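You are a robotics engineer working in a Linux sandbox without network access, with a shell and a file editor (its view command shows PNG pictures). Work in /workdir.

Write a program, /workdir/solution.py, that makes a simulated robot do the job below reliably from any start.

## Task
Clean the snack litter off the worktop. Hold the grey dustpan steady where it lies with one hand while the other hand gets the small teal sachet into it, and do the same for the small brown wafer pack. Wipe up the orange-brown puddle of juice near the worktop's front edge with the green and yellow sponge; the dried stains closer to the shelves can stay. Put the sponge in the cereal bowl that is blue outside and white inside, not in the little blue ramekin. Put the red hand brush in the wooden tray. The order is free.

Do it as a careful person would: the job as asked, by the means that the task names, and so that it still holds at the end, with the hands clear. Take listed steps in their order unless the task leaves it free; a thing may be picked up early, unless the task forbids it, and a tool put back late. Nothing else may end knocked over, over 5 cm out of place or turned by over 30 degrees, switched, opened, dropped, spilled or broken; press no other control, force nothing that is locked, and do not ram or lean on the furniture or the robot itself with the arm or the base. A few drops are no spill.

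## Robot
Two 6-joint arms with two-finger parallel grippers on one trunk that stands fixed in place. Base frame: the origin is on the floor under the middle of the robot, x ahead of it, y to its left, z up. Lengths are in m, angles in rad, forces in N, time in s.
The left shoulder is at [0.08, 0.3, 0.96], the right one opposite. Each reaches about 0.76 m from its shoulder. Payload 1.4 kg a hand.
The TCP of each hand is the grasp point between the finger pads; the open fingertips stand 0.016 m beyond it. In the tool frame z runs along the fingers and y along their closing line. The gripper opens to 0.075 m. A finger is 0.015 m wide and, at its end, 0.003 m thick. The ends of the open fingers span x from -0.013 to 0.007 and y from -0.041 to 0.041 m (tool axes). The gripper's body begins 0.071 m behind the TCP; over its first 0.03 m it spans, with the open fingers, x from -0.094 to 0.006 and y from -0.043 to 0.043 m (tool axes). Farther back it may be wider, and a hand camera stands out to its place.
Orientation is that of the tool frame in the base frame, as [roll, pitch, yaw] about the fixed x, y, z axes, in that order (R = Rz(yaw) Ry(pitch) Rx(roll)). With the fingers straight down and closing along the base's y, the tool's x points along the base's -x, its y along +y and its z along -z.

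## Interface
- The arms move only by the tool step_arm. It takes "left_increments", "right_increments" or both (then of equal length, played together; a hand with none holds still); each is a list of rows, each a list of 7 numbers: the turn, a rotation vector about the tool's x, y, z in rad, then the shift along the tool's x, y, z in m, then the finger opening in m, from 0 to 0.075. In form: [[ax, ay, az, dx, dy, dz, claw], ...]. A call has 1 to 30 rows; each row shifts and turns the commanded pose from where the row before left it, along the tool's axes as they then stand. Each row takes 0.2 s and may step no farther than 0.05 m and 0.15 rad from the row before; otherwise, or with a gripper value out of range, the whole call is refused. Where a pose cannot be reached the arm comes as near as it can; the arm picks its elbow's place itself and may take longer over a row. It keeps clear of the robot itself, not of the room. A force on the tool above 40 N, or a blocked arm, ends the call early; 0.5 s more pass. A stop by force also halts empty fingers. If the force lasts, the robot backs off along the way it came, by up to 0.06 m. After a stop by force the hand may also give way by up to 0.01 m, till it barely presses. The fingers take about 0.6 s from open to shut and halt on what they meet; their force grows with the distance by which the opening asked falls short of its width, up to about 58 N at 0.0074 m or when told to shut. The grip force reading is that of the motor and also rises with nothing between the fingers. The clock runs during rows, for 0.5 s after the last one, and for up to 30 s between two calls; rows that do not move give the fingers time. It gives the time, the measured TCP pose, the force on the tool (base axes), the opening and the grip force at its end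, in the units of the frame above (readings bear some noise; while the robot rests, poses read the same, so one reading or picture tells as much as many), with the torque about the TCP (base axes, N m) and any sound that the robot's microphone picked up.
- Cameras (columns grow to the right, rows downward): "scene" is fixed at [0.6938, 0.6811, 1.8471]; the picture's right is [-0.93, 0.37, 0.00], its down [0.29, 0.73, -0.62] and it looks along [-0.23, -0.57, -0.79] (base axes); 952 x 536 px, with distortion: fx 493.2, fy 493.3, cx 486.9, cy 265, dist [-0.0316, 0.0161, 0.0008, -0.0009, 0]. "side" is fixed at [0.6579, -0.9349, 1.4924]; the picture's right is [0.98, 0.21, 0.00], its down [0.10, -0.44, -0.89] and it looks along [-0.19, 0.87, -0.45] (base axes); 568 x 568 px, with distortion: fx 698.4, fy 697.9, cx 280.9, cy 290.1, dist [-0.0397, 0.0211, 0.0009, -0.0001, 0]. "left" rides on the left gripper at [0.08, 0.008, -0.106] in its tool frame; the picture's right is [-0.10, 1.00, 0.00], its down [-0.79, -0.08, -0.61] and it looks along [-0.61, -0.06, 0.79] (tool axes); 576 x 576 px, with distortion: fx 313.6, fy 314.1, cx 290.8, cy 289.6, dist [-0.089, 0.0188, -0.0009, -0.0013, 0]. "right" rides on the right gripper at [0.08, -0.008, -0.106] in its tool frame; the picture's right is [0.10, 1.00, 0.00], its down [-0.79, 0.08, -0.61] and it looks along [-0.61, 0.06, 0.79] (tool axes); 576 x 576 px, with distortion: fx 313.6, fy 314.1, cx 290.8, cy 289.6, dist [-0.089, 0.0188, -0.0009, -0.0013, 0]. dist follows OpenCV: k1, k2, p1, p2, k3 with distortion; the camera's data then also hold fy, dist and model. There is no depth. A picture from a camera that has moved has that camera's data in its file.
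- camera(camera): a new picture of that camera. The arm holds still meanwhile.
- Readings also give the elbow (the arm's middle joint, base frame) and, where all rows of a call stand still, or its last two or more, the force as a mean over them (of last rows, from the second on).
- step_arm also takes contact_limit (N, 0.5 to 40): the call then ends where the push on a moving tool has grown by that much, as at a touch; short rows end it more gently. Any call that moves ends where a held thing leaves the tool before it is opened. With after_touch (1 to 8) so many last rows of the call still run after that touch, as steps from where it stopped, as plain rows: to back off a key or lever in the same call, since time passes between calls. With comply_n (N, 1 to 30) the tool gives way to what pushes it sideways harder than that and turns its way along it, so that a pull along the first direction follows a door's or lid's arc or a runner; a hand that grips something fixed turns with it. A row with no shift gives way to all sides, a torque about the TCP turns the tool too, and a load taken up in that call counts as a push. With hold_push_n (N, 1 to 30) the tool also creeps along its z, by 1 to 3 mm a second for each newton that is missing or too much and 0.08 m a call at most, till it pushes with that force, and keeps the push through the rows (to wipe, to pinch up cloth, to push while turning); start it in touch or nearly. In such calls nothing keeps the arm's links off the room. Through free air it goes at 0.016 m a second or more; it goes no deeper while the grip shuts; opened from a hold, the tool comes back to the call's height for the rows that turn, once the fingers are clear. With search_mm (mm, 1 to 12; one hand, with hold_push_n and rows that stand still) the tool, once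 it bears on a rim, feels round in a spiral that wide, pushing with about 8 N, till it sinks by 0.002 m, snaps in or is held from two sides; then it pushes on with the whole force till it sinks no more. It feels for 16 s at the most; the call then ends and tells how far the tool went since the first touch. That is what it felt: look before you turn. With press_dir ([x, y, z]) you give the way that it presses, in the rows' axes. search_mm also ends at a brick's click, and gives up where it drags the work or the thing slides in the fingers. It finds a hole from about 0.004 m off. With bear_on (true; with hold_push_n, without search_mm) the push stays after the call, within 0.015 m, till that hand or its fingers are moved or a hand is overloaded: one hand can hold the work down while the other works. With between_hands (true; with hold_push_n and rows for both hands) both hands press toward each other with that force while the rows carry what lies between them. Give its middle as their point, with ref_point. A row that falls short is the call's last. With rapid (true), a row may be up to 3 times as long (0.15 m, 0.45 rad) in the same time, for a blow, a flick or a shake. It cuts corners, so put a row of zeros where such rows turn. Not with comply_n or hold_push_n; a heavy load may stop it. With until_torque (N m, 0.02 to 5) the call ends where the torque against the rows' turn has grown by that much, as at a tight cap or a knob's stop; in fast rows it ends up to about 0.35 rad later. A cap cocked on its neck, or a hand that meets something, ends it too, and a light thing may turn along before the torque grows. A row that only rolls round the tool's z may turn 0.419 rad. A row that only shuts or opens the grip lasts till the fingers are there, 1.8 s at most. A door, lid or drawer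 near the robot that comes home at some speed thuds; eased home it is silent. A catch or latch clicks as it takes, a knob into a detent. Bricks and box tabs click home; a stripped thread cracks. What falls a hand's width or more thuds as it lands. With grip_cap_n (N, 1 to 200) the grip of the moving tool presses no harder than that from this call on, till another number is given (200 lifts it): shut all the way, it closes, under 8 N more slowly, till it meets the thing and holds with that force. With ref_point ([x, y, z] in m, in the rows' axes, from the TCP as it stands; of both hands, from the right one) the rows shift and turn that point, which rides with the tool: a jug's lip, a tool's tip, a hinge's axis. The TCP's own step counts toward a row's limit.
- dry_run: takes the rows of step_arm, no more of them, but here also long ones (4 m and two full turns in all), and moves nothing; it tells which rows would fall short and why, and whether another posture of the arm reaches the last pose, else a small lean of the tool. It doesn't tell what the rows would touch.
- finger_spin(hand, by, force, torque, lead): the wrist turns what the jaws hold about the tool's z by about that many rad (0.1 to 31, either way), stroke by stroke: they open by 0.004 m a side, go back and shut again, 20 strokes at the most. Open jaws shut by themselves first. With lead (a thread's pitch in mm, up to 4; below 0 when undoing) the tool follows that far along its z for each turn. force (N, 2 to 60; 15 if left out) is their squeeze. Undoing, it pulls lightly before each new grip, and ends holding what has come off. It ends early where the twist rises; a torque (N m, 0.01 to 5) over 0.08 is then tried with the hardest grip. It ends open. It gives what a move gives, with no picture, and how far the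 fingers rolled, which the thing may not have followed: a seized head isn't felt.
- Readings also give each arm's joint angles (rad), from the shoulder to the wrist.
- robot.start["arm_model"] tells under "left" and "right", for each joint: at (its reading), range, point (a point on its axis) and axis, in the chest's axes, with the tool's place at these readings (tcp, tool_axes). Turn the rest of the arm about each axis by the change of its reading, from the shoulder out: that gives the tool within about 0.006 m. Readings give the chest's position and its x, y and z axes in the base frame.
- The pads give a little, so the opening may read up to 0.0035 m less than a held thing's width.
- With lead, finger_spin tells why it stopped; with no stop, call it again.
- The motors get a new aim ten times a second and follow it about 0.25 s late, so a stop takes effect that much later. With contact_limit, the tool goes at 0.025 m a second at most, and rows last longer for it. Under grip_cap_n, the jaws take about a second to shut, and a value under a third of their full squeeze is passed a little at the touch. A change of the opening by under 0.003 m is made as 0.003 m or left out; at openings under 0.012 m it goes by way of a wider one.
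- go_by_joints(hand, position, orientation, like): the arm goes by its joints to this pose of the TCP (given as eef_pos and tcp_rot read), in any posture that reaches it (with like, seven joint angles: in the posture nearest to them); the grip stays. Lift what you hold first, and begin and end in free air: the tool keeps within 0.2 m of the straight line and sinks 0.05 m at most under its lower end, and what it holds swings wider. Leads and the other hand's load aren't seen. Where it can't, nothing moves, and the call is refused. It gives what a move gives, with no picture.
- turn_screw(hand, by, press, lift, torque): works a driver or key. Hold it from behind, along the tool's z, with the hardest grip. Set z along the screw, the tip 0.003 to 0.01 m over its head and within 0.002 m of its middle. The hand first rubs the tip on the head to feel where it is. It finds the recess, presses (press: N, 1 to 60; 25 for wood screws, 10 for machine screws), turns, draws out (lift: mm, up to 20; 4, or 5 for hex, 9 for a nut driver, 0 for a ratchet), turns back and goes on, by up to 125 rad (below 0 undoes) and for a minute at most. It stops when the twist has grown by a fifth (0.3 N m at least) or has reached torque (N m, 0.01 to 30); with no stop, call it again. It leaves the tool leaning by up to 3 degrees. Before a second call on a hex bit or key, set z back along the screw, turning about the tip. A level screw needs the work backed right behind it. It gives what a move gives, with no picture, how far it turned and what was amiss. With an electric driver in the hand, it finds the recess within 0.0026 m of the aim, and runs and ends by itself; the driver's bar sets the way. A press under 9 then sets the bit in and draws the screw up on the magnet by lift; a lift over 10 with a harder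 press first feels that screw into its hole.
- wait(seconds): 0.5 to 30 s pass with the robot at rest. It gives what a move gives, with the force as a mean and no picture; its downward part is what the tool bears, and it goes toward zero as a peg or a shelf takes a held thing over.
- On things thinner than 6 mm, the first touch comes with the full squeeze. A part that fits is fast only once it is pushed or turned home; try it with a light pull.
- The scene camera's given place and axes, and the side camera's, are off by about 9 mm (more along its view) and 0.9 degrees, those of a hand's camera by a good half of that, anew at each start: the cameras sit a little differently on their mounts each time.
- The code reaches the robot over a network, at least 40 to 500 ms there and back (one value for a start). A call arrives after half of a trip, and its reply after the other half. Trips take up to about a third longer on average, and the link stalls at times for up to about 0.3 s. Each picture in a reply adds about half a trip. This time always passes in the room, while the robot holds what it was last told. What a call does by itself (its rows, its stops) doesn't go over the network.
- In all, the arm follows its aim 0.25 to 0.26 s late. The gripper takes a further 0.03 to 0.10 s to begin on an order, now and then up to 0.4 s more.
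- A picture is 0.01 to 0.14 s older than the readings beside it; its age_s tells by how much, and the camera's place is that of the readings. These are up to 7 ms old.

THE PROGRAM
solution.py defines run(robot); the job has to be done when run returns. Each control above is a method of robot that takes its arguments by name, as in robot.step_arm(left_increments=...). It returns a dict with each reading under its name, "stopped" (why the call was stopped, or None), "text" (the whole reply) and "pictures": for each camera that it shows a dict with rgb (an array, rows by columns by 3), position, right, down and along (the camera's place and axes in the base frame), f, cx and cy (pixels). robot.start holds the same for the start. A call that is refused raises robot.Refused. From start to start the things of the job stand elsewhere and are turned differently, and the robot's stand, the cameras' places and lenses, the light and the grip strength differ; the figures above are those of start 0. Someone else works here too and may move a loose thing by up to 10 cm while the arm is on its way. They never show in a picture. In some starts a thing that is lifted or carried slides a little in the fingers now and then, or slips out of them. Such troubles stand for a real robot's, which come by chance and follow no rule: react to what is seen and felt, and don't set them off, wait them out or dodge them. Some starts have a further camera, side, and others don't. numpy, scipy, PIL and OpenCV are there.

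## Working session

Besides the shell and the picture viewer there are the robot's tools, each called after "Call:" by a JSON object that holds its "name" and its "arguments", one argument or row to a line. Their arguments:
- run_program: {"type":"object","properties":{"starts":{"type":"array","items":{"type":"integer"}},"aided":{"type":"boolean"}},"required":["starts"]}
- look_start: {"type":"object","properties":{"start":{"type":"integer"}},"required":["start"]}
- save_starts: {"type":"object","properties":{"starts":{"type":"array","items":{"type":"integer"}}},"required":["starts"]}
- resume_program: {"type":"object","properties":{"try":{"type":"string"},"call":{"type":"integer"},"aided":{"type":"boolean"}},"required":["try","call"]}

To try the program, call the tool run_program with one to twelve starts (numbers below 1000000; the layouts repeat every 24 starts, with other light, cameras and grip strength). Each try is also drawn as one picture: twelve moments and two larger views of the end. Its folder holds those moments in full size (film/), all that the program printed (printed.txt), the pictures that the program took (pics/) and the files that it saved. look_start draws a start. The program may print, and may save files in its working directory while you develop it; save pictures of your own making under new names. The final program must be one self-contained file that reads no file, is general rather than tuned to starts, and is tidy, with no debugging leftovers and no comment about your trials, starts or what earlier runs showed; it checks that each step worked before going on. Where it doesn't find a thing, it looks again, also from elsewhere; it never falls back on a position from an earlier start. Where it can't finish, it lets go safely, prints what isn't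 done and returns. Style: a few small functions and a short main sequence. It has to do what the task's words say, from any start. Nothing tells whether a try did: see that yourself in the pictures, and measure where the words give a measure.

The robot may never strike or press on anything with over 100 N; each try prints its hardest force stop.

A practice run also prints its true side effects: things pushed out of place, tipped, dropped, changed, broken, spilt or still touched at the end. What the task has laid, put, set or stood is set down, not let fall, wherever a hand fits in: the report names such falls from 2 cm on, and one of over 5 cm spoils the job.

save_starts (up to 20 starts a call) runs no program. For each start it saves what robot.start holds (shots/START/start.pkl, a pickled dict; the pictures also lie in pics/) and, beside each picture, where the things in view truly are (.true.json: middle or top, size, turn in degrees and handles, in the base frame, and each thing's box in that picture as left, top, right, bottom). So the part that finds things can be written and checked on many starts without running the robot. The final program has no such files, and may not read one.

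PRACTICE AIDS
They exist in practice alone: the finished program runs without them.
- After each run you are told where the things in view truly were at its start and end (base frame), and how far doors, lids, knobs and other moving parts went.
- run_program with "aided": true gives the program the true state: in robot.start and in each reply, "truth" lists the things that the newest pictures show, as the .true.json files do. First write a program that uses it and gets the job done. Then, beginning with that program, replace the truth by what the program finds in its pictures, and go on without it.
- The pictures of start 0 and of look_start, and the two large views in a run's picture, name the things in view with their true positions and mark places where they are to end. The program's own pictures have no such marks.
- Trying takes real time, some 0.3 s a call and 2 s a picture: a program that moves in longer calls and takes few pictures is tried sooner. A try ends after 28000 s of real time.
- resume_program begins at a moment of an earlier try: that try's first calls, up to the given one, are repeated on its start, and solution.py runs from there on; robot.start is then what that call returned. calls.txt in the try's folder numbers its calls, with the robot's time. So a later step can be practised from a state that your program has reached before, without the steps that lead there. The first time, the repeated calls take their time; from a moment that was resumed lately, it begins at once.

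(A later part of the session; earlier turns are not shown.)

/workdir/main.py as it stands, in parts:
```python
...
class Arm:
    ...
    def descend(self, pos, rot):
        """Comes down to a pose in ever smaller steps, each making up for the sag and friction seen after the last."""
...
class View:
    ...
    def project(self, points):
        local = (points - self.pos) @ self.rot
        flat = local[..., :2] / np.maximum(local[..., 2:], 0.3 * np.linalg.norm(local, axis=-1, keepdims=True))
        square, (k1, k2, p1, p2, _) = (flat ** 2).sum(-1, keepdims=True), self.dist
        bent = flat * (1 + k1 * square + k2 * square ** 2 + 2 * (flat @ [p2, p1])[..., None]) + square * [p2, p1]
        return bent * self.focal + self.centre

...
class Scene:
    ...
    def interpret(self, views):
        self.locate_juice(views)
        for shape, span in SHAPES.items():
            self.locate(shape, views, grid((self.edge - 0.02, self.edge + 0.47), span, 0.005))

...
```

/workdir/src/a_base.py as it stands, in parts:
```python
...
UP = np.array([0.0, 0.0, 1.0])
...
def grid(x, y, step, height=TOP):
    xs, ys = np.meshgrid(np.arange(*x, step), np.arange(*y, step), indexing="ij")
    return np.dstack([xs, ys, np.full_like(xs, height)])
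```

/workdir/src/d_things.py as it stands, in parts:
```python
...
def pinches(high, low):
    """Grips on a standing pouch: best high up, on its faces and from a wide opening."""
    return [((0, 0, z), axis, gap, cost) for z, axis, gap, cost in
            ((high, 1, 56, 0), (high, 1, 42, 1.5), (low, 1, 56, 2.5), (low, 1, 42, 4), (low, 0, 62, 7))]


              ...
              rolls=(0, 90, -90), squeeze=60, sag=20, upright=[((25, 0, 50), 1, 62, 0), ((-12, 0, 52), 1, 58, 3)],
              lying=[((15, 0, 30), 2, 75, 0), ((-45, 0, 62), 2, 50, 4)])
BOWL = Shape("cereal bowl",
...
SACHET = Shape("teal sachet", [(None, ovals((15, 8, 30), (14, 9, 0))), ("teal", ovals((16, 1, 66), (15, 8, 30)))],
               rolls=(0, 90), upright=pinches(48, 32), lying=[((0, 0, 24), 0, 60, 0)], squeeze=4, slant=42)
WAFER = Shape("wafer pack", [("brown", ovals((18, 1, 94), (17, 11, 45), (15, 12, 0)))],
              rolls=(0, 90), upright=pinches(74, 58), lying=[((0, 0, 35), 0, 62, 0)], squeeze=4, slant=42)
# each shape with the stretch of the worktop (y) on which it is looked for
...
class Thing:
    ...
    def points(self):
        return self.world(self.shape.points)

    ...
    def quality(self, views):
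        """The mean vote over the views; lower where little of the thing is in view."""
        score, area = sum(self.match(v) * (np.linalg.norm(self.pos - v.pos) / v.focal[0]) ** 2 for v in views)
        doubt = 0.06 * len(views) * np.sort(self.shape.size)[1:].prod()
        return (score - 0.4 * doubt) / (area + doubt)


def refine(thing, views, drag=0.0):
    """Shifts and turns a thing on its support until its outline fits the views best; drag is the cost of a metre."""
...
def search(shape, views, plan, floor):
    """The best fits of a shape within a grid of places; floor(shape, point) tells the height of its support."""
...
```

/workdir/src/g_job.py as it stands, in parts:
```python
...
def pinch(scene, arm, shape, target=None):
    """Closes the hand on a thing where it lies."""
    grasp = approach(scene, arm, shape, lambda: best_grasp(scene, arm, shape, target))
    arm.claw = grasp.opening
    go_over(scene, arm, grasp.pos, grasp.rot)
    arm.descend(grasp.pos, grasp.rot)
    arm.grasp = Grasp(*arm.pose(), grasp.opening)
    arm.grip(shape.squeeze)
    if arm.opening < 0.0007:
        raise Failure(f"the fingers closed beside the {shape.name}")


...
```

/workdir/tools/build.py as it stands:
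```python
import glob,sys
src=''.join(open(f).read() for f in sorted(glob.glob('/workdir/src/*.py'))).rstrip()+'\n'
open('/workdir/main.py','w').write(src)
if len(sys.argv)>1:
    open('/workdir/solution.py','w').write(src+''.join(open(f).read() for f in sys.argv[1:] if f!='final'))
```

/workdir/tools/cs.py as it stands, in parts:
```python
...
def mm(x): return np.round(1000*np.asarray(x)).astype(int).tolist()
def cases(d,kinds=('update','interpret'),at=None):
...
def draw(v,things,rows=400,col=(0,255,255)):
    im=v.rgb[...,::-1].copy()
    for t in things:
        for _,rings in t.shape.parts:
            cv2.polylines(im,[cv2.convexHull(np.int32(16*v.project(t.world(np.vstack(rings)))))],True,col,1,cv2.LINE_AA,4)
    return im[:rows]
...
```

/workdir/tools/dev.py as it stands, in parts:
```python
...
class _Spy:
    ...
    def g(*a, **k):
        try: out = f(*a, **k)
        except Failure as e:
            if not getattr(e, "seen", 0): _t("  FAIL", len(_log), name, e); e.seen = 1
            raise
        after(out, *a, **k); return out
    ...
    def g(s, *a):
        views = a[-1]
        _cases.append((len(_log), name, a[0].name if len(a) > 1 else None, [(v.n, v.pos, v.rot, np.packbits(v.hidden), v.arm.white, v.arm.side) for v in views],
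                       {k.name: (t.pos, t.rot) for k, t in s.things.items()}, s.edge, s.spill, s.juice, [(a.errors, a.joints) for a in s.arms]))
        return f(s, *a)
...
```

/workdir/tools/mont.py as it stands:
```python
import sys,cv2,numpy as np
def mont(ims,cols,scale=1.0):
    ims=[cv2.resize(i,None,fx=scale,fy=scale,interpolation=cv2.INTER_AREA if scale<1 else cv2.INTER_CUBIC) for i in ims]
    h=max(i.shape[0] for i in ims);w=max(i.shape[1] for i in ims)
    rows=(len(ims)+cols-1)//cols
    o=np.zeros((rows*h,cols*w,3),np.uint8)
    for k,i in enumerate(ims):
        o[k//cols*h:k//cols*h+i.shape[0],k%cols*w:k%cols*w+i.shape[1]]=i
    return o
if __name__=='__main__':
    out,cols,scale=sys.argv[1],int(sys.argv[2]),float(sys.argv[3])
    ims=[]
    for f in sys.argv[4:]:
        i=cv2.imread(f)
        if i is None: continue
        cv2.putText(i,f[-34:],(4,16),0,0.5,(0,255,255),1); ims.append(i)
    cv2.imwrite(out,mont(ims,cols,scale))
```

```bash
cd /workdir; cat tools/plan.py tools/stress.py tools/dev.py tools/sum.sh; cat /tmp/cfg.py; cat /tmp/ju.py; ls runs | tail -30
```

```text
"""plan.py DIR CALL SHAPE: re-plan from the recorded scene after perception call CALL (right hand put on the pan for litter)"""
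import sys,time;sys.path[:0]=['/workdir/tools']
from cs import *
def desc(rot):
    z=rot[:,2];return f"p{np.degrees(np.arccos(-z[2])):.0f}h{np.degrees(np.arctan2(z[1],z[0])):.0f}l{np.degrees(np.arcsin(rot[2,1])):.0f}"
def put(a,pos,rot): a.reply={a.side+'_joint angles':np.insert(a.solve(pos,rot)[0][0],2,0)}
for d,at,name in zip(*[iter(sys.argv[1:])]*3):
    n,kind,shape,sc,views=next(cases('runs/'+d,at=[int(at)]));sh=getattr(S,name);tg={S.BRUSH:S.TRAY,S.SPONGE:S.BOWL}.get(sh,S.PAN);arm=sc.arms[sh is S.BRUSH]
    sc.interpret(views) if kind=='interpret' else sc.update(shape,views)
    if tg is S.PAN: g=S.best_grasp(sc,sc.right,S.PAN,None);put(sc.right,g.pos,g.rot);print('pan',mm(g.pos),desc(g.rot))
    t=time.time()
    for c,g in S.grasps(sc,arm,sc[sh]):
        p,r,k=S.fillings(sc,arm,S.in_hand(sc[sh],g),g,sc[tg]);i=k.argmin()
        print(' ',desc(g.rot),f'o{g.opening*1000:.0f} z{mm(g.pos[2]-.88)} c{c:.1f} >',desc(r[i]),mm((p[i]-sc[tg].pos)@sc[tg].rot)[:2],f'{k[i]:.1f}')
    print(f'{time.time()-t:.0f}s')


# ---- stress test: own drops and stale beliefs
_rng = np.random.default_rng(int(_time.time() * 1000) % 100000)
_dropped, _staled = set(), set()
_set_down, _approach = set_down, approach
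def set_down(scene, arm, pos, rot):
    shape = arm.load.shape
    if shape not in _dropped and _rng.random() < _PDROP:
        _dropped.add(shape)
        here, held = arm.pose(arm.aim); share = _rng.uniform(0, .8); back = arm.grasp.pos
        go_over(scene, arm, back + share * (pos - back), arm.grasp.rot)
        arm.claw = arm.grasp.opening; arm.load = None; arm.play(np.tile(arm.aim, (3, 1)))
        _t("   DROP", len(_log), shape.name, _mm(arm.pose()[0])); raise Failure("test drop")
    _set_down(scene, arm, pos, rot)
def approach(scene, arm, shape, plan):
    if shape not in _staled and _rng.random() < _PSTALE:
        _staled.add(shape); a = _rng.uniform(0, 7); t = scene[shape]; d = _rng.uniform(.04, .1) * np.array([np.cos(a), np.sin(a), 0])
        scene.things[shape] = Thing(shape, t.pos + d, turn(_rng.uniform(-.15, .15) * UP) @ t.rot); _t("   STALE", len(_log), shape.name, _mm(d)[:2])
    return _approach(scene, arm, shape, plan)


# ---- development shim
import pickle as _pk, traceback as _tb, time as _time
_run, _log, _trace, _n = run, [], [], [0]
def _t(*a): _trace.append(" ".join(str(x) for x in a))
def _mm(x): return np.round(1000 * np.asarray(x)).astype(int).tolist()
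class _Spy:
    def __init__(s, r): s.r, s.start, s.Refused = r, r.start, r.Refused
    def __getattr__(s, name):
        def call(**k):
            out = getattr(s.r, name)(**k)
            _log.append((name, k, out))
            if out.get("stopped"): _t("  STOP", len(_log), out["stopped"])
            return out
        return call
def _desc(rot):
    z = rot[:, 2]; return f"p{np.degrees(np.arccos(-z[2])):.0f} h{np.degrees(np.arctan2(z[1], z[0])):.0f} l{np.degrees(np.arcsin(rot[2, 1])):.0f}"
def _wrap(owner, name, after):
    f = getattr(owner, name) if isinstance(owner, type) else owner[name]
    def g(*a, **k):
        try: out = f(*a, **k)
        except Failure as e:
            if not getattr(e, "seen", 0): _t("  FAIL", len(_log), name, e); e.seen = 1
            raise
        after(out, *a, **k); return out
    setattr(owner, name, g) if isinstance(owner, type) else owner.__setitem__(name, g)
def _draw(v, things, name):
    im = v.rgb[..., ::-1].copy(); im[v.hidden, 0] = np.minimum(im[v.hidden, 0].astype(int) + 25, 255)
    for t, c in things:
        for _, rings in t.shape.parts:
            cv2.polylines(im, [cv2.convexHull(np.int32(16 * v.project(t.world(np.vstack(rings)))))], True, c, 1, cv2.LINE_AA, 4)
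    cv2.imwrite(f"o{len(_log):03d}_{name}.jpg", im[:400])
_update = Scene.update
def _upd(s, shape, views):
    old = s[shape]
    try: _update(s, shape, views)
    except Failure as e:
        for i, v in enumerate(views): _draw(v, [(old, (0, 0, 255))], f"{i}{shape.name[-5:]}")
        _t("  LOST", len(_log), shape.name, f"{old.quality(views):.2f}"); e.seen = 1; raise
    new = s[shape]; d = new.pos - old.pos; r = new.rot @ old.rot.T
    for i, v in enumerate(views): _draw(v, [(old, (0, 255, 255)), (new, (0, 255, 0))], f"{i}{shape.name[-5:]}")
    _t(len(_log), "see", shape.name, "MOVED" * int(np.linalg.norm(d) > 0.02), _mm(new.pos), "d", _mm(d)[:2], f"y{np.degrees(np.arctan2(r[1, 0], r[0, 0])):.0f} q{old.quality(views):.2f}/{new.quality(views):.2f}", "LY" * int(new.rot[2, 2] < .5))
Scene.update = _upd
_wrap(Scene, "interpret", lambda o, s, v: _t(len(_log), "survey", *[f"{k.name[-5:]}{_mm(t.pos)[:2]}{'LY' * int(t.rot[2, 2] < .5)}" for k, t in s.things.items()], [len(p) for p in s.juice]))
_wrap(Arm, "descend", lambda o, a, pos, rot, **k: _t(len(_log), "down", _mm(pos - TOP * UP), a.side[0], _desc(rot), "err", _mm(a.pose()[0] - pos), "aim", _mm(a.pose(a.aim)[0] - pos), f"e{a.joints[2]:.2f}", "F", np.round(a.reply[a.side + "_ft_force"]).tolist()))
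_wrap(Arm, "grip", lambda o, a, *r, **k: _t(len(_log), "grip", a.side[0], r, _mm(a.opening), a.reply[a.side + "_finger_force"]))
_wrap(Scene, "locate_juice", lambda o, s, v: _t(len(_log), "juice", [len(p) for p in s.juice]))
_wrap(globals(), "do_chore", lambda o, s, a, b: _t(len(_log), "done", a.name, "t", s.left.reply["time_s"]))
_wrap(globals(), "viewpoints", lambda o, s, a, *r: _t(len(_log), "look", a.side[0], *[_desc(p[1]) for p in o]))
_wrap(Scene, "survey", lambda *a: 0)
def run(robot):
    import io
    try:
        with contextlib.redirect_stdout(io.StringIO()) as _o: _run(_Spy(robot))
        _trace.extend("  " + l if l.startswith("Not") else l for l in _o.getvalue().splitlines())
    except Failure as e: print('Failure', e)
    except Exception: print(_tb.format_exc()[-500:])
    _pk.dump((robot.start, _log), open("log.pkl", "wb"))
    open("trace.txt", "w").write("\n".join(_trace) + "\n")
    print(*[l[:90] for l in _trace if (l.startswith("  ") and l[2] != " ")][:3], sep="\n")

_cases = []
_view_init = View.__init__
def _vi(v, arm):
    _view_init(v, arm); v.n = len(_log) - 1
View.__init__ = _vi
def _record(name):
    f = getattr(Scene, name)
    def g(s, *a):
        views = a[-1]
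        _cases.append((len(_log), name, a[0].name if len(a) > 1 else None, [(v.n, v.pos, v.rot, np.packbits(v.hidden), v.arm.white, v.arm.side) for v in views],
                       {k.name: (t.pos, t.rot) for k, t in s.things.items()}, s.edge, s.spill, s.juice, [(a.errors, a.joints) for a in s.arms]))
        return f(s, *a)
    setattr(Scene, name, g)
for _m in ("update", "interpret", "locate_juice"): _record(_m)
_run2 = run
def run(robot):
    _run2(robot); _pk.dump(_cases, open("cases.pkl", "wb"))
for d in /workdir/runs/$1_*; do echo "${d##*_} surveys $(grep -c ' survey ' $d/trace.txt) juice $(grep ' juice \[' $d/trace.txt | cut -d' ' -f3- | tr -d '\n ') grips $(grep ' grip ' $d/trace.txt | awk '{printf "%s/%.0f ",$5,$6}') minq $(grep ' see ' $d/trace.txt | sed 's/.*q[-0-9.]*\///' | sort -n | head -1)"; grep "LOST\|FAIL\|Not done" $d/trace.txt | cut -c1-100|head -4; done
_PDROP, _PSTALE = 0.75, 0
import sys,glob;sys.path[:0]=['/workdir/tools']
from cs import *
ims=[]
for d in sys.argv[1:]:
    C=list(cases(d,('interpret',)));spill=C[-1][3].spill;c=spill.mean((0,1));plan=S.grid((c[0]-.08,c[0]+.08),(c[1]-.1,c[1]+.1),.0008)
    for n,k,sh,sc,views in (C[0],C[-1]): v=views[1];ims.append(np.ascontiguousarray(v.sample(v.rgb,plan)[::-1,::-1,::-1][:200,:250]))
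cv2.imwrite('view/a.png',mont(ims,6,.95))
014_start30
015_start25
016_start0
017_start30
018_start24
018_start25
018_start27
018_start28
018_start30
018_start32
019_start31
019_start33
019_start34
019_start35
019_start36
019_start37
020_start38
020_start39
020_start40
020_start41
020_start42
020_start43
020_start44
020_start45
020_start46
020_start47
021_start26
021_start29
021_start33
021_start45
```

```bash
cd /workdir; python3 - <<'E'
import re
p='src/d_things.py';s=open(p).read()
s=s.replace("lying=[((15, 0, 30), 2, 75, 0), ((-45, 0, 62), 2, 50, 4)])","lying=[((15, 0, 30), 2, 75, 0), ((-45, 0, 60), 2, 50, 4), ((-45, 0, 60), 2, 36, 6), ((-80, 0, 63), 2, 36, 8)])")
s=s.replace("upright=pinches(48, 32), lying=[((0, 0, 24), 0, 60, 0)], squeeze=4, slant=42)","upright=pinches(48, 32), lying=[((0, 0, 24), 0, 60, 0), ((0, 0, 24), 0, 44, 3)],\n               squeeze=4, slant=42)")
s=s.replace("upright=pinches(74, 58), lying=[((0, 0, 35), 0, 62, 0)], squeeze=4, slant=42)","upright=pinches(74, 58), lying=[((0, 0, 35), 0, 62, 0), ((0, 0, 35), 0, 48, 3)],\n              squeeze=4, slant=42)")
open(p,'w').write(s)
p='src/g_job.py';s=open(p).read()
s=s.replace("""    arm.descend(grasp.pos, grasp.rot)
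    arm.grasp =""","""    flat = np.ptp(scene[shape].points[:, 2]) < 0.028
    arm.descend(grasp.pos - 0.005 * flat * UP, grasp.rot)
    arm.grasp =""")
open(p,'w').write(s)
E
python3 tools/build.py; export OMP_NUM_THREADS=1; python3 tools/plan.py 021_start26 76 BRUSH; cat runs/021_start33/trace.txt | cut -c1-150 | grep -v "look\|down" | head -70
```

```text
  p20h-11l0 o50 z21 c19.1 > p20h-11l0 [-41, 28] 0.3
  p40h-11l0 o50 z21 c17.9 > p40h-26l0 [-32, 38] 0.3
1s
26 juice [851]
26 survey  tray[581, -385] stpan[537, -8] brush[574, -182]  bowl[669, 328] mekin[521, 705] ponge[422, 420] achet[519, 205]  pack[573, 187] [851]
30 see hand brush  [574, -182, 919] d [0, 0] y-0 q0.58/0.58 
37 grip r (60,) 36 59.5
40 see wooden tray  [581, -385, 911] d [0, 0] y0 q0.59/0.59 
53 see hand brush  [581, -385, 929] d [0, 0] y-0 q0.55/0.55 
53 done hand brush t 22.6
57 see dustpan  [537, -8, 912] d [0, 0] y0 q0.42/0.42 
63 grip r (15,) 22 13.0
67 see teal sachet  [513, 209, 913] d [-6, 4] y-11 q0.20/0.25 
73 grip l (4,) 2 33.5
   DROP 76 teal sachet [533, 106, 1058]
  FAIL 76 do_chore test drop
108 juice [846]
108 survey  tray[581, -385] stpan[537, -8] brush[581, -386]  bowl[669, 328] mekin[520, 704] ponge[421, 422] achet[543, 89]LY  pack[573, 187] [846]
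112 see dustpan  [537, -8, 912] d [0, 0] y0 q0.43/0.43 
118 grip r (15,) 22 15.8
122 see teal sachet  [543, 72, 892] d [0, -16] y-20 q-0.11/0.00 LY
129 grip l (4,) 2 20.5
142 see teal sachet  [558, 33, 892] d [6, 1] y13 q0.27/0.49 LY
142 done teal sachet t 306.6
146 see wafer pack  [572, 185, 927] d [-1, -2] y-1 q0.25/0.28 
152 grip l (4,) 2 5.0
   DROP 155 wafer pack [554, 86, 1055]
  FAIL 155 do_chore test drop
187 juice [848]
187 survey  tray[581, -385] stpan[537, -8] brush[581, -386]  bowl[669, 327] mekin[521, 707] ponge[421, 421] achet[560, 41]LY [848]
  FAIL 187 do_chore the wafer pack is not to be seen
215 juice [851]
215 survey  tray[581, -385] stpan[537, -8] brush[581, -386]  bowl[668, 327] mekin[522, 706] ponge[421, 421] achet[561, 41]LY  pack[676, -181]LY [851]
219 see sponge  [421, 421, 896] d [-1, 0] y0 q0.92/0.93 
225 grip l (12,) 42 7.3
235 juice []
237 see cereal bowl  [668, 327, 912] d [0, 0] y0 q0.57/0.58 
   DROP 239 sponge [541, 373, 1001]
  FAIL 239 do_chore test drop
269 juice []
269 survey  tray[581, -385] stpan[537, -8] brush[581, -386]  bowl[668, 327] mekin[521, 705] ponge[555, 394] achet[562, 45]LY  pack[676, -181]LY []
273 see sponge  [554, 394, 896] d [-1, 1] y-2 q0.89/0.90 
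280 grip l (12,) 48 7.2
283 see cereal bowl MOVED [696, 311, 912] d [28, -15] y-3 q0.08/0.70 
285 see cereal bowl  [692, 311, 912] d [-4, -1] y0 q0.42/0.59 
298 see sponge  [699, 309, 918] d [6, -1] y-0 q0.53/0.66 
298 done sponge t 633.3
302 see dustpan  [537, -8, 912] d [0, 0] y0 q0.38/0.38 
308 grip r (15,) 22 16.1
  FAIL 308 do_chore there is no room to grip the wafer pack
338 juice []
338 survey  tray[581, -385] stpan[537, -8] brush[581, -387]  bowl[692, 311] mekin[521, 707] ponge[700, 311] achet[561, 45]LY []
  FAIL 338 do_chore the wafer pack is not to be seen
366 juice []
366 survey  tray[581, -385] stpan[537, -8] brush[581, -387]  bowl[692, 311] mekin[521, 705] ponge[700, 311] achet[560, 42]LY []
Starting over: test drop
Starting over: test drop
Starting over: the wafer pack is not to be seen
Starting over: test drop
Starting over: there is no room to grip the wafer pack
Starting over: the wafer pack is not to be seen
  Not done: the wafer pack into the dustpan
```

```bash
cd /workdir; grep -n "lying=" src/d_things.py; grep -n "flat" src/g_job.py; cat tools/cs.py; ls runs/021_start33 runs/021_start33/pics | head -80
```

```text
32:    def __init__(self, name, parts, rolls=(0,), upright=(), lying=(), squeeze=0, sag=0, pitch=30, slant=33,
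73:              lying=[((15, 0, 30), 2, 75, 0), ((-45, 0, 60), 2, 50, 4), ((-45, 0, 60), 2, 36, 6), ((-80, 0, 63), 2, 36, 8)])
79:               rolls=(0, 90), upright=[((0, 0, 23), 1, 75, 0)], lying=[((0, 0, 16), 2, 65, 0)], squeeze=12)
81:               rolls=(0, 90), upright=pinches(48, 32), lying=[((0, 0, 24), 0, 60, 0), ((0, 0, 24), 0, 44, 3)],
84:              rolls=(0, 90), upright=pinches(74, 58), lying=[((0, 0, 35), 0, 62, 0), ((0, 0, 35), 0, 48, 3)],
38:    flat = np.ptp(scene[shape].points[:, 2]) < 0.028
39:    arm.descend(grasp.pos - 0.005 * flat * UP, grasp.rot)
"""offline replay of recorded perception cases against main.py"""
import sys,pickle,glob,types;sys.path[:0]=['/workdir','/workdir/tools']
import numpy as np,cv2,main as S
from mont import mont
np.set_printoptions(suppress=True,precision=3,linewidth=170)
BY={s.name:s for s in S.SHAPES}
def mm(x): return np.round(1000*np.asarray(x)).astype(int).tolist()
def cases(d,kinds=('update','interpret'),at=None):
    start,log=pickle.load(open(d+'/log.pkl','rb'))
    for n,kind,name,V,things,edge,spill,juice,arms in pickle.load(open(d+'/cases.pkl','rb')):
        if kind not in kinds or (at and n not in at): continue
        sc=S.Scene(types.SimpleNamespace(start=start));sc.edge,sc.spill,sc.juice=edge,spill,juice
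        sc.things={BY[k]:S.Thing(BY[k],*v) for k,v in things.items()}
        for a,(e,q) in zip(sc.arms,arms):
            a.errors=e;a.aim=q;full=np.zeros(7);full[S.JOINTS]=q;a.reply={a.side+'_joint angles':full}
        views=[]
        for i,pos,rot,hid,white,side in V:
            a=sc.arms[side=='right'];a.white=white;a.robot=types.SimpleNamespace(camera=lambda camera:log[i][2],start=start)
            v=S.View(a);v.pos,v.rot=pos,rot;v.hidden=np.unpackbits(hid).reshape(576,576)>0;views.append(v)
        yield n,kind,BY.get(name),sc,views
def draw(v,things,rows=400,col=(0,255,255)):
    im=v.rgb[...,::-1].copy()
    for t in things:
        for _,rings in t.shape.parts:
            cv2.polylines(im,[cv2.convexHull(np.int32(16*v.project(t.world(np.vstack(rings)))))],True,col,1,cv2.LINE_AA,4)
    return im[:rows]
if __name__=='__main__':
    for d in sys.argv[1:]:
        for n,kind,shape,sc,views in cases(d):
            old=dict(sc.things)
            if kind=='interpret':
                sc.interpret(views)
                print(d[5:],n,'survey',*[f"{k.name[-4:]}{mm(t.pos)[:2]}{'LY'*int(t.rot[2,2]<.5)}{t.quality(views):.2f}" for k,t in sc.things.items() if k not in old or np.linalg.norm(t.pos-old[k].pos)>.01 or t.quality(views)<.1],'MISSING',[k.name for k in S.SHAPES if k not in sc.things])
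            else:
                try: sc.update(shape,views);t=sc[shape];print(d[5:],n,shape.name,mm(t.pos-old[shape].pos),f'{t.quality(views):.2f}','LY'*int(t.rot[2,2]<.5))
                except S.Failure: print(d[5:],n,shape.name,'LOST')
runs/021_start33:
calls.txt
cases.pkl
film
film.png
log.pkl
o030_0brush.jpg
o030_1brush.jpg
o040_0 tray.jpg
o053_0brush.jpg
o053_1brush.jpg
o057_0stpan.jpg
o057_1stpan.jpg
o067_0achet.jpg
o067_1achet.jpg
o112_0stpan.jpg
o112_1stpan.jpg
o122_0achet.jpg
o122_1achet.jpg
o142_0achet.jpg
o142_1achet.jpg
o146_0 pack.jpg
o146_1 pack.jpg
o219_0ponge.jpg
o219_1ponge.jpg
o237_0 bowl.jpg
o273_0ponge.jpg
o273_1ponge.jpg
o283_0 bowl.jpg
o285_0 bowl.jpg
o298_0ponge.jpg
o298_1ponge.jpg
o302_0stpan.jpg
o302_1stpan.jpg
pics
printed.txt
solution.py
trace.txt

runs/021_start33/pics:
000_left.json
000_left.png
000_right.json
000_right.png
000_scene.json
000_scene.png
000_side.json
000_side.png
002_left.json
002_left.png
005_left.json
005_left.png
007_left.json
007_left.png
010_left.json
010_left.png
012_left.json
012_left.png
015_left.json
015_left.png
019_right.json
019_right.png
021_right.json
021_right.png
024_right.json
024_right.png
026_right.json
026_right.png
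029_right.json
029_right.png
031_right.json
031_right.png
036_right.json
036_right.png
038_right.json
038_right.png
051_right.json
051_right.png
064_right.json
064_right.png
```

```bash
cd /workdir; export OMP_NUM_THREADS=1; cat > /tmp/w.py <<'E'
import sys;sys.path[:0]=['/workdir/tools']
from cs import *
ims=[]
for n,kind,shape,sc,views in cases('runs/021_start33',at=[215]):
    sc.interpret(views)
    c=sc[S.PAN].pos
    for v in views:
        p=v.project(c).astype(int); im=draw(v,[sc.things[k] for k in (S.SACHET,S.WAFER) if k in sc.things],576)
        im=np.pad(im,((200,200),(200,200),(0,0)));x,y=np.clip(p,0,576)+200
        ims.append(np.ascontiguousarray(im[y-80:y+80,x-120:x+120]))
cv2.imwrite('view/a.png',mont(ims,4,1.2))
E
python3 /tmp/w.py
```

```text
(no output)
```

View /workdir/view/a.png

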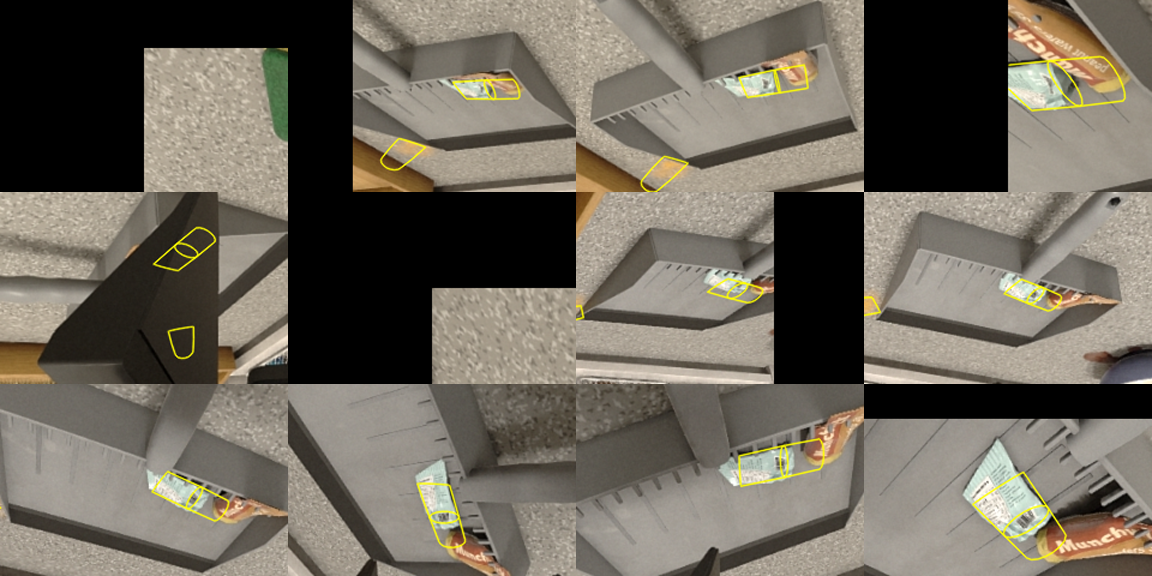

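```bash
cd /workdir; echo "_PDROP, _PSTALE = 0, 0.8" > /tmp/cfg.py; python3 tools/build.py tools/dev.py tools/stress.py /tmp/cfg.py; tail -3 solution.py
```

```text
        scene.things[shape] = Thing(shape, t.pos + d, turn(_rng.uniform(-.15, .15) * UP) @ t.rot); _t("   STALE", len(_log), shape.name, _mm(d)[:2])
    return _approach(scene, arm, shape, plan)
_PDROP, _PSTALE = 0, 0.8
```

Call:
{"name": "run_program", "arguments": {
  "starts": [25,27,32,28]
}}

```text
start 25: the program ran to its end; ended at 462 s after 236 calls; force stops 0; side effects: none; picture: runs/022_start25/film.png
truly, at the start (base frame, m): dustpan middle [0.542, 0.05, 0.912], turned 0.0 degrees; mint sachet middle [0.544, 0.303, 0.913], turned -40.0 degrees; wafer pack middle [0.762, 0.218, 0.927], turned 119.0 degrees; sponge middle [0.404, 0.453, 0.896]; cereal bowl middle [0.693, 0.386, 0.914], turned -171.0 degrees; hand brush middle [0.479, -0.125, 0.919], turned 0.0 degrees; wooden tray middle [0.585, -0.33, 0.911], turned 0.0 degrees; flour scoop middle [0.48, -0.6, 0.901], turned -70.0 degrees; kitchen scale tare button middle [0.664, 0.535, 0.899], slid to -0.0 (shut 0.0, open 0.002)
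truly, at the end (base frame, m): dustpan middle [0.544, 0.048, 0.912], turned 0.0 degrees; mint sachet middle [0.565, 0.093, 0.916]; wafer pack middle [0.555, 0.001, 0.929]; sponge middle [0.7, 0.386, 0.921], turned 2.0 degrees; cereal bowl middle [0.693, 0.386, 0.914], turned -171.0 degrees; hand brush middle [0.521, -0.266, 0.928], turned 0.0 degrees; wooden tray middle [0.585, -0.33, 0.911], turned 0.0 degrees; flour scoop middle [0.48, -0.6, 0.901], turned -70.0 degrees; kitchen scale tare button middle [0.664, 0.535, 0.899], slid to -0.0 (shut 0.0, open 0.002); jar lid middle [0.7, -0.58, 0.972], turned -90.0 degrees
truly, parts that move: kitchen scale tare button slides from 0 (shut) to 2 (open) mm: -0 at the start, -0 to -0 on the way, -0 at the end; dial turns from 0 (shut) to 355 (open) degrees: 0 at the start, 0 to 0 on the way, 0 at the end; left pantry counter cupboard door turns from 0 (shut) to 94 (open) degrees: 0 at the start, 0 to 0 on the way, 0 at the end; middle pantry counter cupboard door turns from 0 (shut) to 94 (open) degrees: 0 at the start, 0 to 0 on the way, 0 at the end
  FAIL 147 do_chore there is no room to put the sponge in the cereal bowl

start 27: the program ran to its end; ended at 361 s after 183 calls; force stops 0; side effects: none; picture: runs/022_start27/film.png
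truly, at the start (base frame, m): dustpan middle [0.504, -0.09, 0.912], turned -3.0 degrees; mint sachet middle [0.592, 0.133, 0.913], turned -158.0 degrees; wafer pack middle [0.669, 0.138, 0.927], turned 52.0 degrees; sponge middle [0.427, 0.41, 0.896]; cereal bowl middle [0.55, 0.24, 0.914], turned -90.0 degrees; hand brush middle [0.604, -0.278, 0.919], turned -173.0 degrees; wooden tray middle [0.535, -0.48, 0.911], turned 0.0 degrees; kitchen scale tare button middle [0.614, 0.385, 0.899], slid to -0.0 (shut 0.0, open 0.002); flour scoop middle [0.43, -0.75, 0.901], turned -70.0 degrees; ramekin middle [0.47, 0.61, 0.903], turned -90.0 degrees; kitchen scale middle [0.7, 0.44, 0.889], turned -90.0 degrees
truly, at the end (base frame, m): dustpan middle [0.505, -0.088, 0.912], turned 0.0 degrees; mint sachet middle [0.564, -0.047, 0.917]; wafer pack middle [0.56, -0.084, 0.93]; sponge middle [0.555, 0.237, 0.921], turned -20.0 degrees; cereal bowl middle [0.55, 0.24, 0.914], turned -90.0 degrees; hand brush middle [0.594, -0.419, 0.928], turned -175.0 degrees; wooden tray middle [0.535, -0.48, 0.911], turned 0.0 degrees; ramekin middle [0.47, 0.61, 0.903], turned -90.0 degrees; kitchen scale tare button middle [0.614, 0.385, 0.899], slid to -0.0 (shut 0.0, open 0.002); flour scoop middle [0.43, -0.75, 0.901], turned -70.0 degrees; ramekin middle [0.6, 0.62, 0.903], turned -90.0 degrees
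truly, parts that move: kitchen scale tare button slides from 0 (shut) to 2 (open) mm: -0 at the start, -0 to -0 on the way, -0 at the end; nut mill crank turns from 0 (shut) to 360 (open) degrees: 0 at the start, 0 to 0 on the way, 0 at the end; dial turns from 0 (shut) to 355 (open) degrees: 0 at the start, 0 to 0 on the way, 0 at the end; top right pantry counter drawer slides from 0 (shut) to 705 (open) mm: 0 at the start, 0 to 0 on the way, 0 at the end; left pantry counter cupboard door turns from 0 (shut) to 94 (open) degrees: 0 at the start, 0 to 0 on the way, 0 at the end; middle pantry counter cupboard door turns from 0 (shut) to 94 (open) degrees: 0 at the start, 0 to 0 on the way, 0 at the end

start 32: the program ran to its end; ended at 410 s after 204 calls; force stops 0; side effects: none; picture: runs/022_start32/film.png
truly, at the start (base frame, m): dustpan middle [0.65, 0.014, 0.912], turned 179.0 degrees; mint sachet middle [0.544, 0.175, 0.913], turned -42.0 degrees; wafer pack middle [0.658, 0.226, 0.927], turned -36.0 degrees; sponge middle [0.483, 0.44, 0.896]; cereal bowl middle [0.65, 0.34, 0.914], turned -90.0 degrees; hand brush middle [0.529, -0.175, 0.919], turned 0.0 degrees; wooden tray middle [0.635, -0.38, 0.911], turned 0.0 degrees; flour scoop middle [0.53, -0.65, 0.901], turned -70.0 degrees; kitchen scale tare button middle [0.714, 0.485, 0.899], slid to -0.0 (shut 0.0, open 0.002)
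truly, at the end (base frame, m): dustpan middle [0.653, 0.024, 0.912], turned 178.0 degrees; mint sachet middle [0.636, 0.076, 0.916]; wafer pack middle [0.582, 0.023, 0.93]; sponge middle [0.655, 0.342, 0.921], turned -178.0 degrees; cereal bowl middle [0.65, 0.34, 0.914], turned -90.0 degrees; hand brush middle [0.667, -0.288, 0.928], turned 0.0 degrees; wooden tray middle [0.635, -0.38, 0.911], turned 0.0 degrees; flour scoop middle [0.53, -0.65, 0.901], turned -70.0 degrees
truly, parts that move: kitchen scale tare button slides from 0 (shut) to 2 (open) mm: -0 at the start, -0 to -0 on the way, -0 at the end; top right pantry counter drawer slides from 0 (shut) to 705 (open) mm: 0 at the start, 0 to 0 on the way, 0 at the end; dial turns from 0 (shut) to 355 (open) degrees: 0 at the start, 0 to 0 on the way, 0 at the end; left pantry counter cupboard door turns from 0 (shut) to 94 (open) degrees: 0 at the start, 0 to 0 on the way, 0 at the end; middle pantry counter cupboard door turns from 0 (shut) to 94 (open) degrees: 0 at the start, 0 to 0 on the way, 0 at the end

start 28: the program ran to its end; ended at 391 s after 201 calls; force stops 0; side effects: none; picture: runs/022_start28/film.png
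truly, at the start (base frame, m): dustpan middle [0.652, -0.005, 0.912], turned 3.0 degrees; mint sachet middle [0.56, 0.222, 0.913], turned 117.0 degrees; wafer pack middle [0.655, 0.198, 0.927], turned -137.0 degrees; sponge middle [0.536, 0.37, 0.896]; cereal bowl middle [0.687, 0.346, 0.914], turned 8.0 degrees; hand brush middle [0.479, -0.175, 0.919], turned 0.0 degrees; wooden tray middle [0.585, -0.38, 0.911], turned 0.0 degrees; flour scoop middle [0.48, -0.65, 0.901], turned -70.0 degrees
truly, at the end (base frame, m): dustpan middle [0.654, -0.004, 0.912], turned 3.0 degrees; mint sachet middle [0.674, 0.034, 0.916]; wafer pack middle [0.678, -0.008, 0.93]; sponge middle [0.701, 0.344, 0.925], turned -155.0 degrees; cereal bowl middle [0.687, 0.346, 0.914], turned 8.0 degrees; hand brush middle [0.536, -0.392, 0.928], turned 0.0 degrees; wooden tray middle [0.585, -0.38, 0.911], turned 0.0 degrees; flour scoop middle [0.48, -0.65, 0.901], turned -70.0 degrees; ramekin middle [0.52, 0.71, 0.903], turned -90.0 degrees; kitchen scale tare button middle [0.664, 0.485, 0.899], slid to -0.0 (shut 0.0, open 0.002)
truly, parts that move: kitchen scale tare button slides from 0 (shut) to 2 (open) mm: -0 at the start, -0 to -0 on the way, -0 at the end; dial turns from 0 (shut) to 355 (open) degrees: 0 at the start, 0 to 0 on the way, 0 at the end
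```

```bash
cd /workdir; python3 tools/build.py final; bash tools/sum.sh 022; grep -v "look\|down" runs/022_start25/trace.txt | cut -c1-140; grep -A3 STALE runs/022_start2[78]/trace.txt runs/022_start32/trace.txt | grep "STALE\|see" | cut -d: -f2- | sed 's/.*trace.txt-//' | cut -c1-90 | head -70
```

```text
start25 surveys 3 juice [970][][][] grips 36/53 22/16 2/5 2/6 41/8 42/7  minq 0.11 
  FAIL 147 do_chore there is no room to put the sponge in the cereal bowl
start27 surveys 2 juice [830][][] grips 36/58 22/12 2/6 2/5 43/7  minq 0.07 
start28 surveys 2 juice [994][][] grips 36/56 22/13 2/32 2/5 42/7  minq 0.11 
start32 surveys 2 juice [853][26][][] grips 36/52 3/24 2/28 2/28 42/8  minq 0.37 
26 juice [970]
26 survey  tray[581, -350] stpan[548, 32] brush[483, -141]  bowl[713, 366] mekin[548, 744] ponge[421, 439] achet[553, 283]  pack[772, 194] [
   STALE 26 hand brush [-89, 41]
30 see hand brush MOVED [480, -138, 919] d [87, -39] y1 q-0.35/0.55 
34 see hand brush  [480, -138, 919] d [0, 0] y-0 q0.52/0.52 
41 grip r (60,) 36 53.1
   STALE 42 wooden tray [-64, 68]
44 see wooden tray  [516, -283, 911] d [0, -2] y-0 q0.51/0.51 
57 see hand brush  [516, -283, 929] d [0, 0] y0 q0.51/0.51 
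57 done hand brush t 21.8
61 see dustpan  [548, 32, 912] d [0, 0] y-0 q0.44/0.44 
67 grip r (15,) 22 16.3
   STALE 67 teal sachet [31, 46]
71 see teal sachet MOVED [552, 287, 913] d [-32, -43] y-3 q-0.39/0.39 
75 see teal sachet  [552, 286, 913] d [0, -1] y1 q0.39/0.40 
81 grip l (4,) 2 4.9
95 see teal sachet  [569, 73, 916] d [5, 1] y-7 q0.16/0.32 
95 done teal sachet t 196.8
99 see wafer pack  [770, 196, 927] d [-2, 2] y-4 q0.25/0.33 
105 grip l (4,) 2 6.2
119 see wafer pack  [558, -18, 930] d [-4, -6] y19 q0.03/0.11 
119 done wafer pack t 240.4
   STALE 122 sponge [8, -58]
126 see sponge MOVED [420, 442, 896] d [-9, 60] y5 q-0.10/0.92 
130 see sponge  [420, 441, 896] d [-1, 0] y1 q0.91/0.92 
136 grip l (12,) 41 7.7
147 juice []
   STALE 147 cereal bowl [81, -51]
  FAIL 147 do_chore there is no room to put the sponge in the cereal bowl
183 juice []
183 survey  tray[578, -349] stpan[548, 32] brush[516, -283]  bowl[712, 366] mekin[548, 747] ponge[418, 440] achet[567, 74]  pack[557, -16] [
187 see sponge  [419, 440, 896] d [0, 1] y0 q0.90/0.91 
193 grip l (12,) 42 7.3
196 see cereal bowl  [714, 364, 912] d [2, -2] y-1 q0.65/0.68 
208 see sponge  [715, 362, 932] d [1, -1] y1 q0.36/0.37 
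208 done sponge t 415.8
236 juice []
236 survey  tray[578, -349] stpan[548, 32] brush[516, -283]  bowl[712, 367] mekin[546, 748] ponge[715, 362] achet[567, 73]  pack[557, -16] [
Starting over: there is no room to put the sponge in the cereal bowl
   STALE 37 wooden tray [62, 63]
39 see wooden tray  [592, -429, 911] d [0, -1] y-0 q0.54/0.54 
   STALE 51 dustpan [60, 3]
55 see dustpan  [555, -97, 912] d [-12, 2] y-2 q0.37/0.42 
   STALE 61 teal sachet [-1, 55]
65 see teal sachet MOVED [598, 120, 913] d [0, -55] y-8 q-0.40/0.42 
   STALE 115 sponge [-30, -27]
119 see sponge MOVED [444, 402, 896] d [29, 28] y5 q0.11/0.93 
   STALE 139 cereal bowl [-84, -18]
141 see cereal bowl MOVED [574, 224, 912] d [91, 13] y-31 q-0.33/0.74 
   STALE 26 hand brush [-50, 45]
30 see hand brush MOVED [483, -182, 919] d [41, -41] y-7 q-0.35/0.50 
   STALE 42 wooden tray [-66, 11]
44 see wooden tray  [530, -401, 911] d [5, -17] y0 q0.50/0.57 
   STALE 57 dustpan [-46, -20]
61 see dustpan MOVED [668, -13, 912] d [45, 27] y-8 q0.08/0.48 
   STALE 71 teal sachet [6, 41]
75 see teal sachet MOVED [571, 209, 913] d [-11, -32] y102 q-0.39/0.11 
   STALE 99 wafer pack [-57, 36]
103 see wafer pack MOVED [673, 183, 927] d [56, -37] y1 q-0.29/0.43 
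   STALE 130 sponge [-35, 74]
134 see sponge MOVED [557, 362, 896] d [35, -72] y-2 q-0.30/0.94 
   STALE 156 cereal bowl [-25, -75]
158 see cereal bowl MOVED [719, 340, 912] d [29, 80] y-34 q-0.20/0.74 
   STALE 37 wooden tray [66, 65]
39 see wooden tray  [699, -322, 911] d [0, 0] y0 q0.51/0.51 
   STALE 51 dustpan [62, 2]
55 see dustpan MOVED [646, 21, 912] d [-72, 13] y6 q0.18/0.44 
   STALE 66 teal sachet [-11, -44]
70 see teal sachet MOVED [544, 166, 913] d [11, 42] y175 q-0.40/0.49 
   STALE 94 wafer pack [-74, -57]
98 see wafer pack MOVED [661, 218, 927] d [74, 55] y-0 q-0.33/0.41 
   STALE 124 sponge [-2, -78]
128 see sponge MOVED [486, 434, 896] d [1, 79] y-2 q-0.13/0.92 
   STALE 159 cereal bowl [-67, -46]
161 see cereal bowl MOVED [665, 337, 912] d [73, 50] y-8 q-0.39/0.67 
```

```bash
cd /workdir; python3 tools/mont.py view/a.png 3 0.66 runs/022_start25/o044*.jpg runs/022_start27/o039*.jpg runs/022_start32/o039*.jpg runs/022_start28/o044*.jpg runs/022_start27/o055*.jpg
```

```text
(no output)
```

View /workdir/view/a.png

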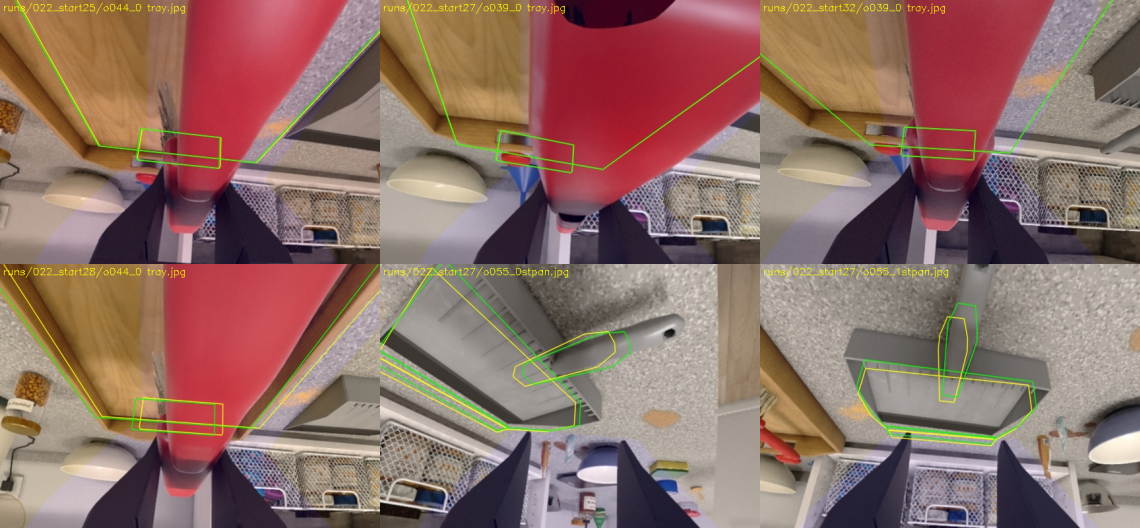

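```bash
cd /workdir; export OMP_NUM_THREADS=1; cat > /tmp/st.py <<'E'
import sys;sys.path[:0]=['/workdir/tools']
from cs import *
import time
# for stale cases: quality of the candidates against the survey's place
for d in sys.argv[1:]:
    good=None
    for n,kind,shape,sc,views in cases(d):
        if kind=='interpret':
            if good is None: sc.interpret(views);good=dict(sc.things)
            continue
        if shape not in (S.TRAY,S.PAN): continue
        last=sc[shape];g=good[shape]
        fits=S.search(shape,views,S.grid(*last.pos[:2,None]+[-.16,.16],.004),sc.floor)
        free=S.refine(last,views)
        f=lambda t:f"{mm(t.pos-g.pos)[:2]}{t.quality(views):.2f}"
        print(d[5:],n,shape.name[-4:],'last',f(last),'good',f(g),'free',f(free),'|',*[f(t) for t in sorted(fits,key=lambda t:-t.quality(views))[:3]])
E
python3 /tmp/st.py runs/022_start2[57] > /tmp/a.txt & python3 /tmp/st.py runs/022_start28 runs/022_start32 > /tmp/b.txt; wait; cat /tmp/a.txt /tmp/b.txt;  python3 /tmp/st.py runs/020_start{38,39,40,41,42} > /tmp/a.txt & python3 /tmp/st.py runs/020_start{43,44,45,46,47} > /tmp/b.txt; wait; cat /tmp/a.txt /tmp/b.txt
```

```text
022_start25 44 tray last [-64, 68]0.51 good [0, 0]0.74 free [3, -3]0.74 | [40, -89]0.75 [68, -7]0.70
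022_start25 61 tpan last [0, 0]0.44 good [0, 0]0.44 free [3, 6]0.47 | [2, 6]0.47 [3, 5]0.47 [2, 6]0.47
022_start27 39 tray last [62, 63]0.54 good [0, 0]0.58 free [5, -25]0.60 | [136, -17]0.70 [122, -32]0.70 [108, -29]0.69
022_start27 55 tpan last [60, 3]0.37 good [0, 0]0.54 free [2, 6]0.56 | [0, 5]0.55 [1, 4]0.55 [2, -21]0.31
022_start28 44 tray last [-66, 11]0.50 good [0, 0]0.67 free [19, 1]0.69 | [-2, -1]0.67 [75, -84]0.58 [58, -101]0.57
022_start28 61 tpan last [-46, -20]0.08 good [0, 0]0.46 free [-3, 7]0.48 | [-2, 7]0.48 [-3, 7]0.48 [-3, 7]0.48
022_start28 65 tpan last [-2, 7]0.54 good [0, 0]0.53 free [-2, 6]0.53 | [-2, 6]0.53 [-3, 6]0.53 [-3, 6]0.53
022_start32 39 tray last [66, 65]0.51 good [0, 0]0.53 free [111, -55]0.69 | [138, -40]0.71 [125, -51]0.70 [110, -65]0.70
022_start32 55 tpan last [62, 2]0.18 good [0, 0]0.36 free [-10, 15]0.44 | [-10, 15]0.44 [-57, 41]0.44 [-54, 35]0.43
022_start32 59 tpan last [-10, 15]0.48 good [0, 0]0.47 free [-3, 9]0.51 | [-3, 10]0.51 [-4, 9]0.50 [-26, -25]0.38
020_start38 39 tray last [0, 0]0.60 good [0, 0]0.60 free [40, 3]0.67 | [38, 3]0.67
020_start38 56 tpan last [0, 0]0.30 good [0, 0]0.30 free [6, 10]0.35 | [5, 10]0.35 [5, 9]0.35 [5, 9]0.35
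020_start39 39 tray last [0, 0]0.61 good [0, 0]0.61 free [38, 1]0.68 | [38, 1]0.68
020_start39 56 tpan last [0, 0]0.44 good [0, 0]0.44 free [4, 2]0.47 | [4, 3]0.47 [5, 2]0.47 [4, 2]0.46
020_start40 39 tray last [0, 0]0.65 good [0, 0]0.65 free [110, 0]0.78 | [21, -3]0.70
020_start40 56 tpan last [0, 0]0.63 good [0, 0]0.63 free [2, 4]0.66 | [2, 5]0.66 [2, 5]0.66 [2, 4]0.66
020_start41 39 tray last [0, 0]0.41 good [0, 0]0.41 free [68, 2]0.56 | [31, -5]0.51 [70, -95]0.44 [66, -100]0.44
020_start41 55 tpan last [0, 0]0.48 good [0, 0]0.48 free [6, 3]0.53 | [7, 3]0.53 [6, 3]0.53 [6, 3]0.53
020_start42 40 tray last [0, 0]0.65 good [0, 0]0.65 free [28, -1]0.70 | [61, 3]0.74 [26, -1]0.70 [108, -148]0.52
020_start42 56 tpan last [0, 0]0.35 good [0, 0]0.35 free [6, 9]0.40 | [6, 9]0.40 [6, 9]0.40 [6, 8]0.40
020_start43 39 tray last [0, 0]0.63 good [0, 0]0.63 free [14, 0]0.66 | [9, -1]0.65 [74, -85]0.48 [42, -116]0.47
020_start43 55 tpan last [0, 0]0.40 good [0, 0]0.40 free [3, 6]0.44 | [5, 6]0.44 [4, 7]0.44 [3, 7]0.44
020_start44 40 tray last [0, 0]0.62 good [0, 0]0.62 free [36, -1]0.69 | [37, -1]0.69 [50, -112]0.52 [38, -123]0.52
020_start44 56 tpan last [0, 0]0.25 good [0, 0]0.25 free [9, 6]0.31 | [9, 8]0.31 [9, 7]0.31 [9, 6]0.31
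020_start45 40 tray last [0, 0]0.52 good [0, 0]0.52 free [116, -3]0.70 | [121, -4]0.71 [116, -3]0.70 [116, -3]0.70
020_start45 57 tpan last [0, 0]0.52 good [0, 0]0.52 free [5, -1]0.55 | [5, -1]0.55 [5, -1]0.55 [5, -2]0.55
020_start46 39 tray last [0, 0]0.60 good [0, 0]0.60 free [18, 0]0.64 | [17, 0]0.64 [65, -87]0.46 [90, -151]0.41
020_start46 56 tpan last [0, 0]0.45 good [0, 0]0.45 free [5, 7]0.50 | [5, 6]0.50 [5, 6]0.49 [5, 6]0.49
020_start47 40 tray last [0, 0]0.55 good [0, 0]0.55 free [10, -4]0.59 | [11, -4]0.59 [43, -111]0.50 [30, -122]0.49
020_start47 56 tpan last [0, 0]0.31 good [0, 0]0.31 free [6, 7]0.35 | [6, 7]0.35 [6, 7]0.35 [6, 6]0.35
```

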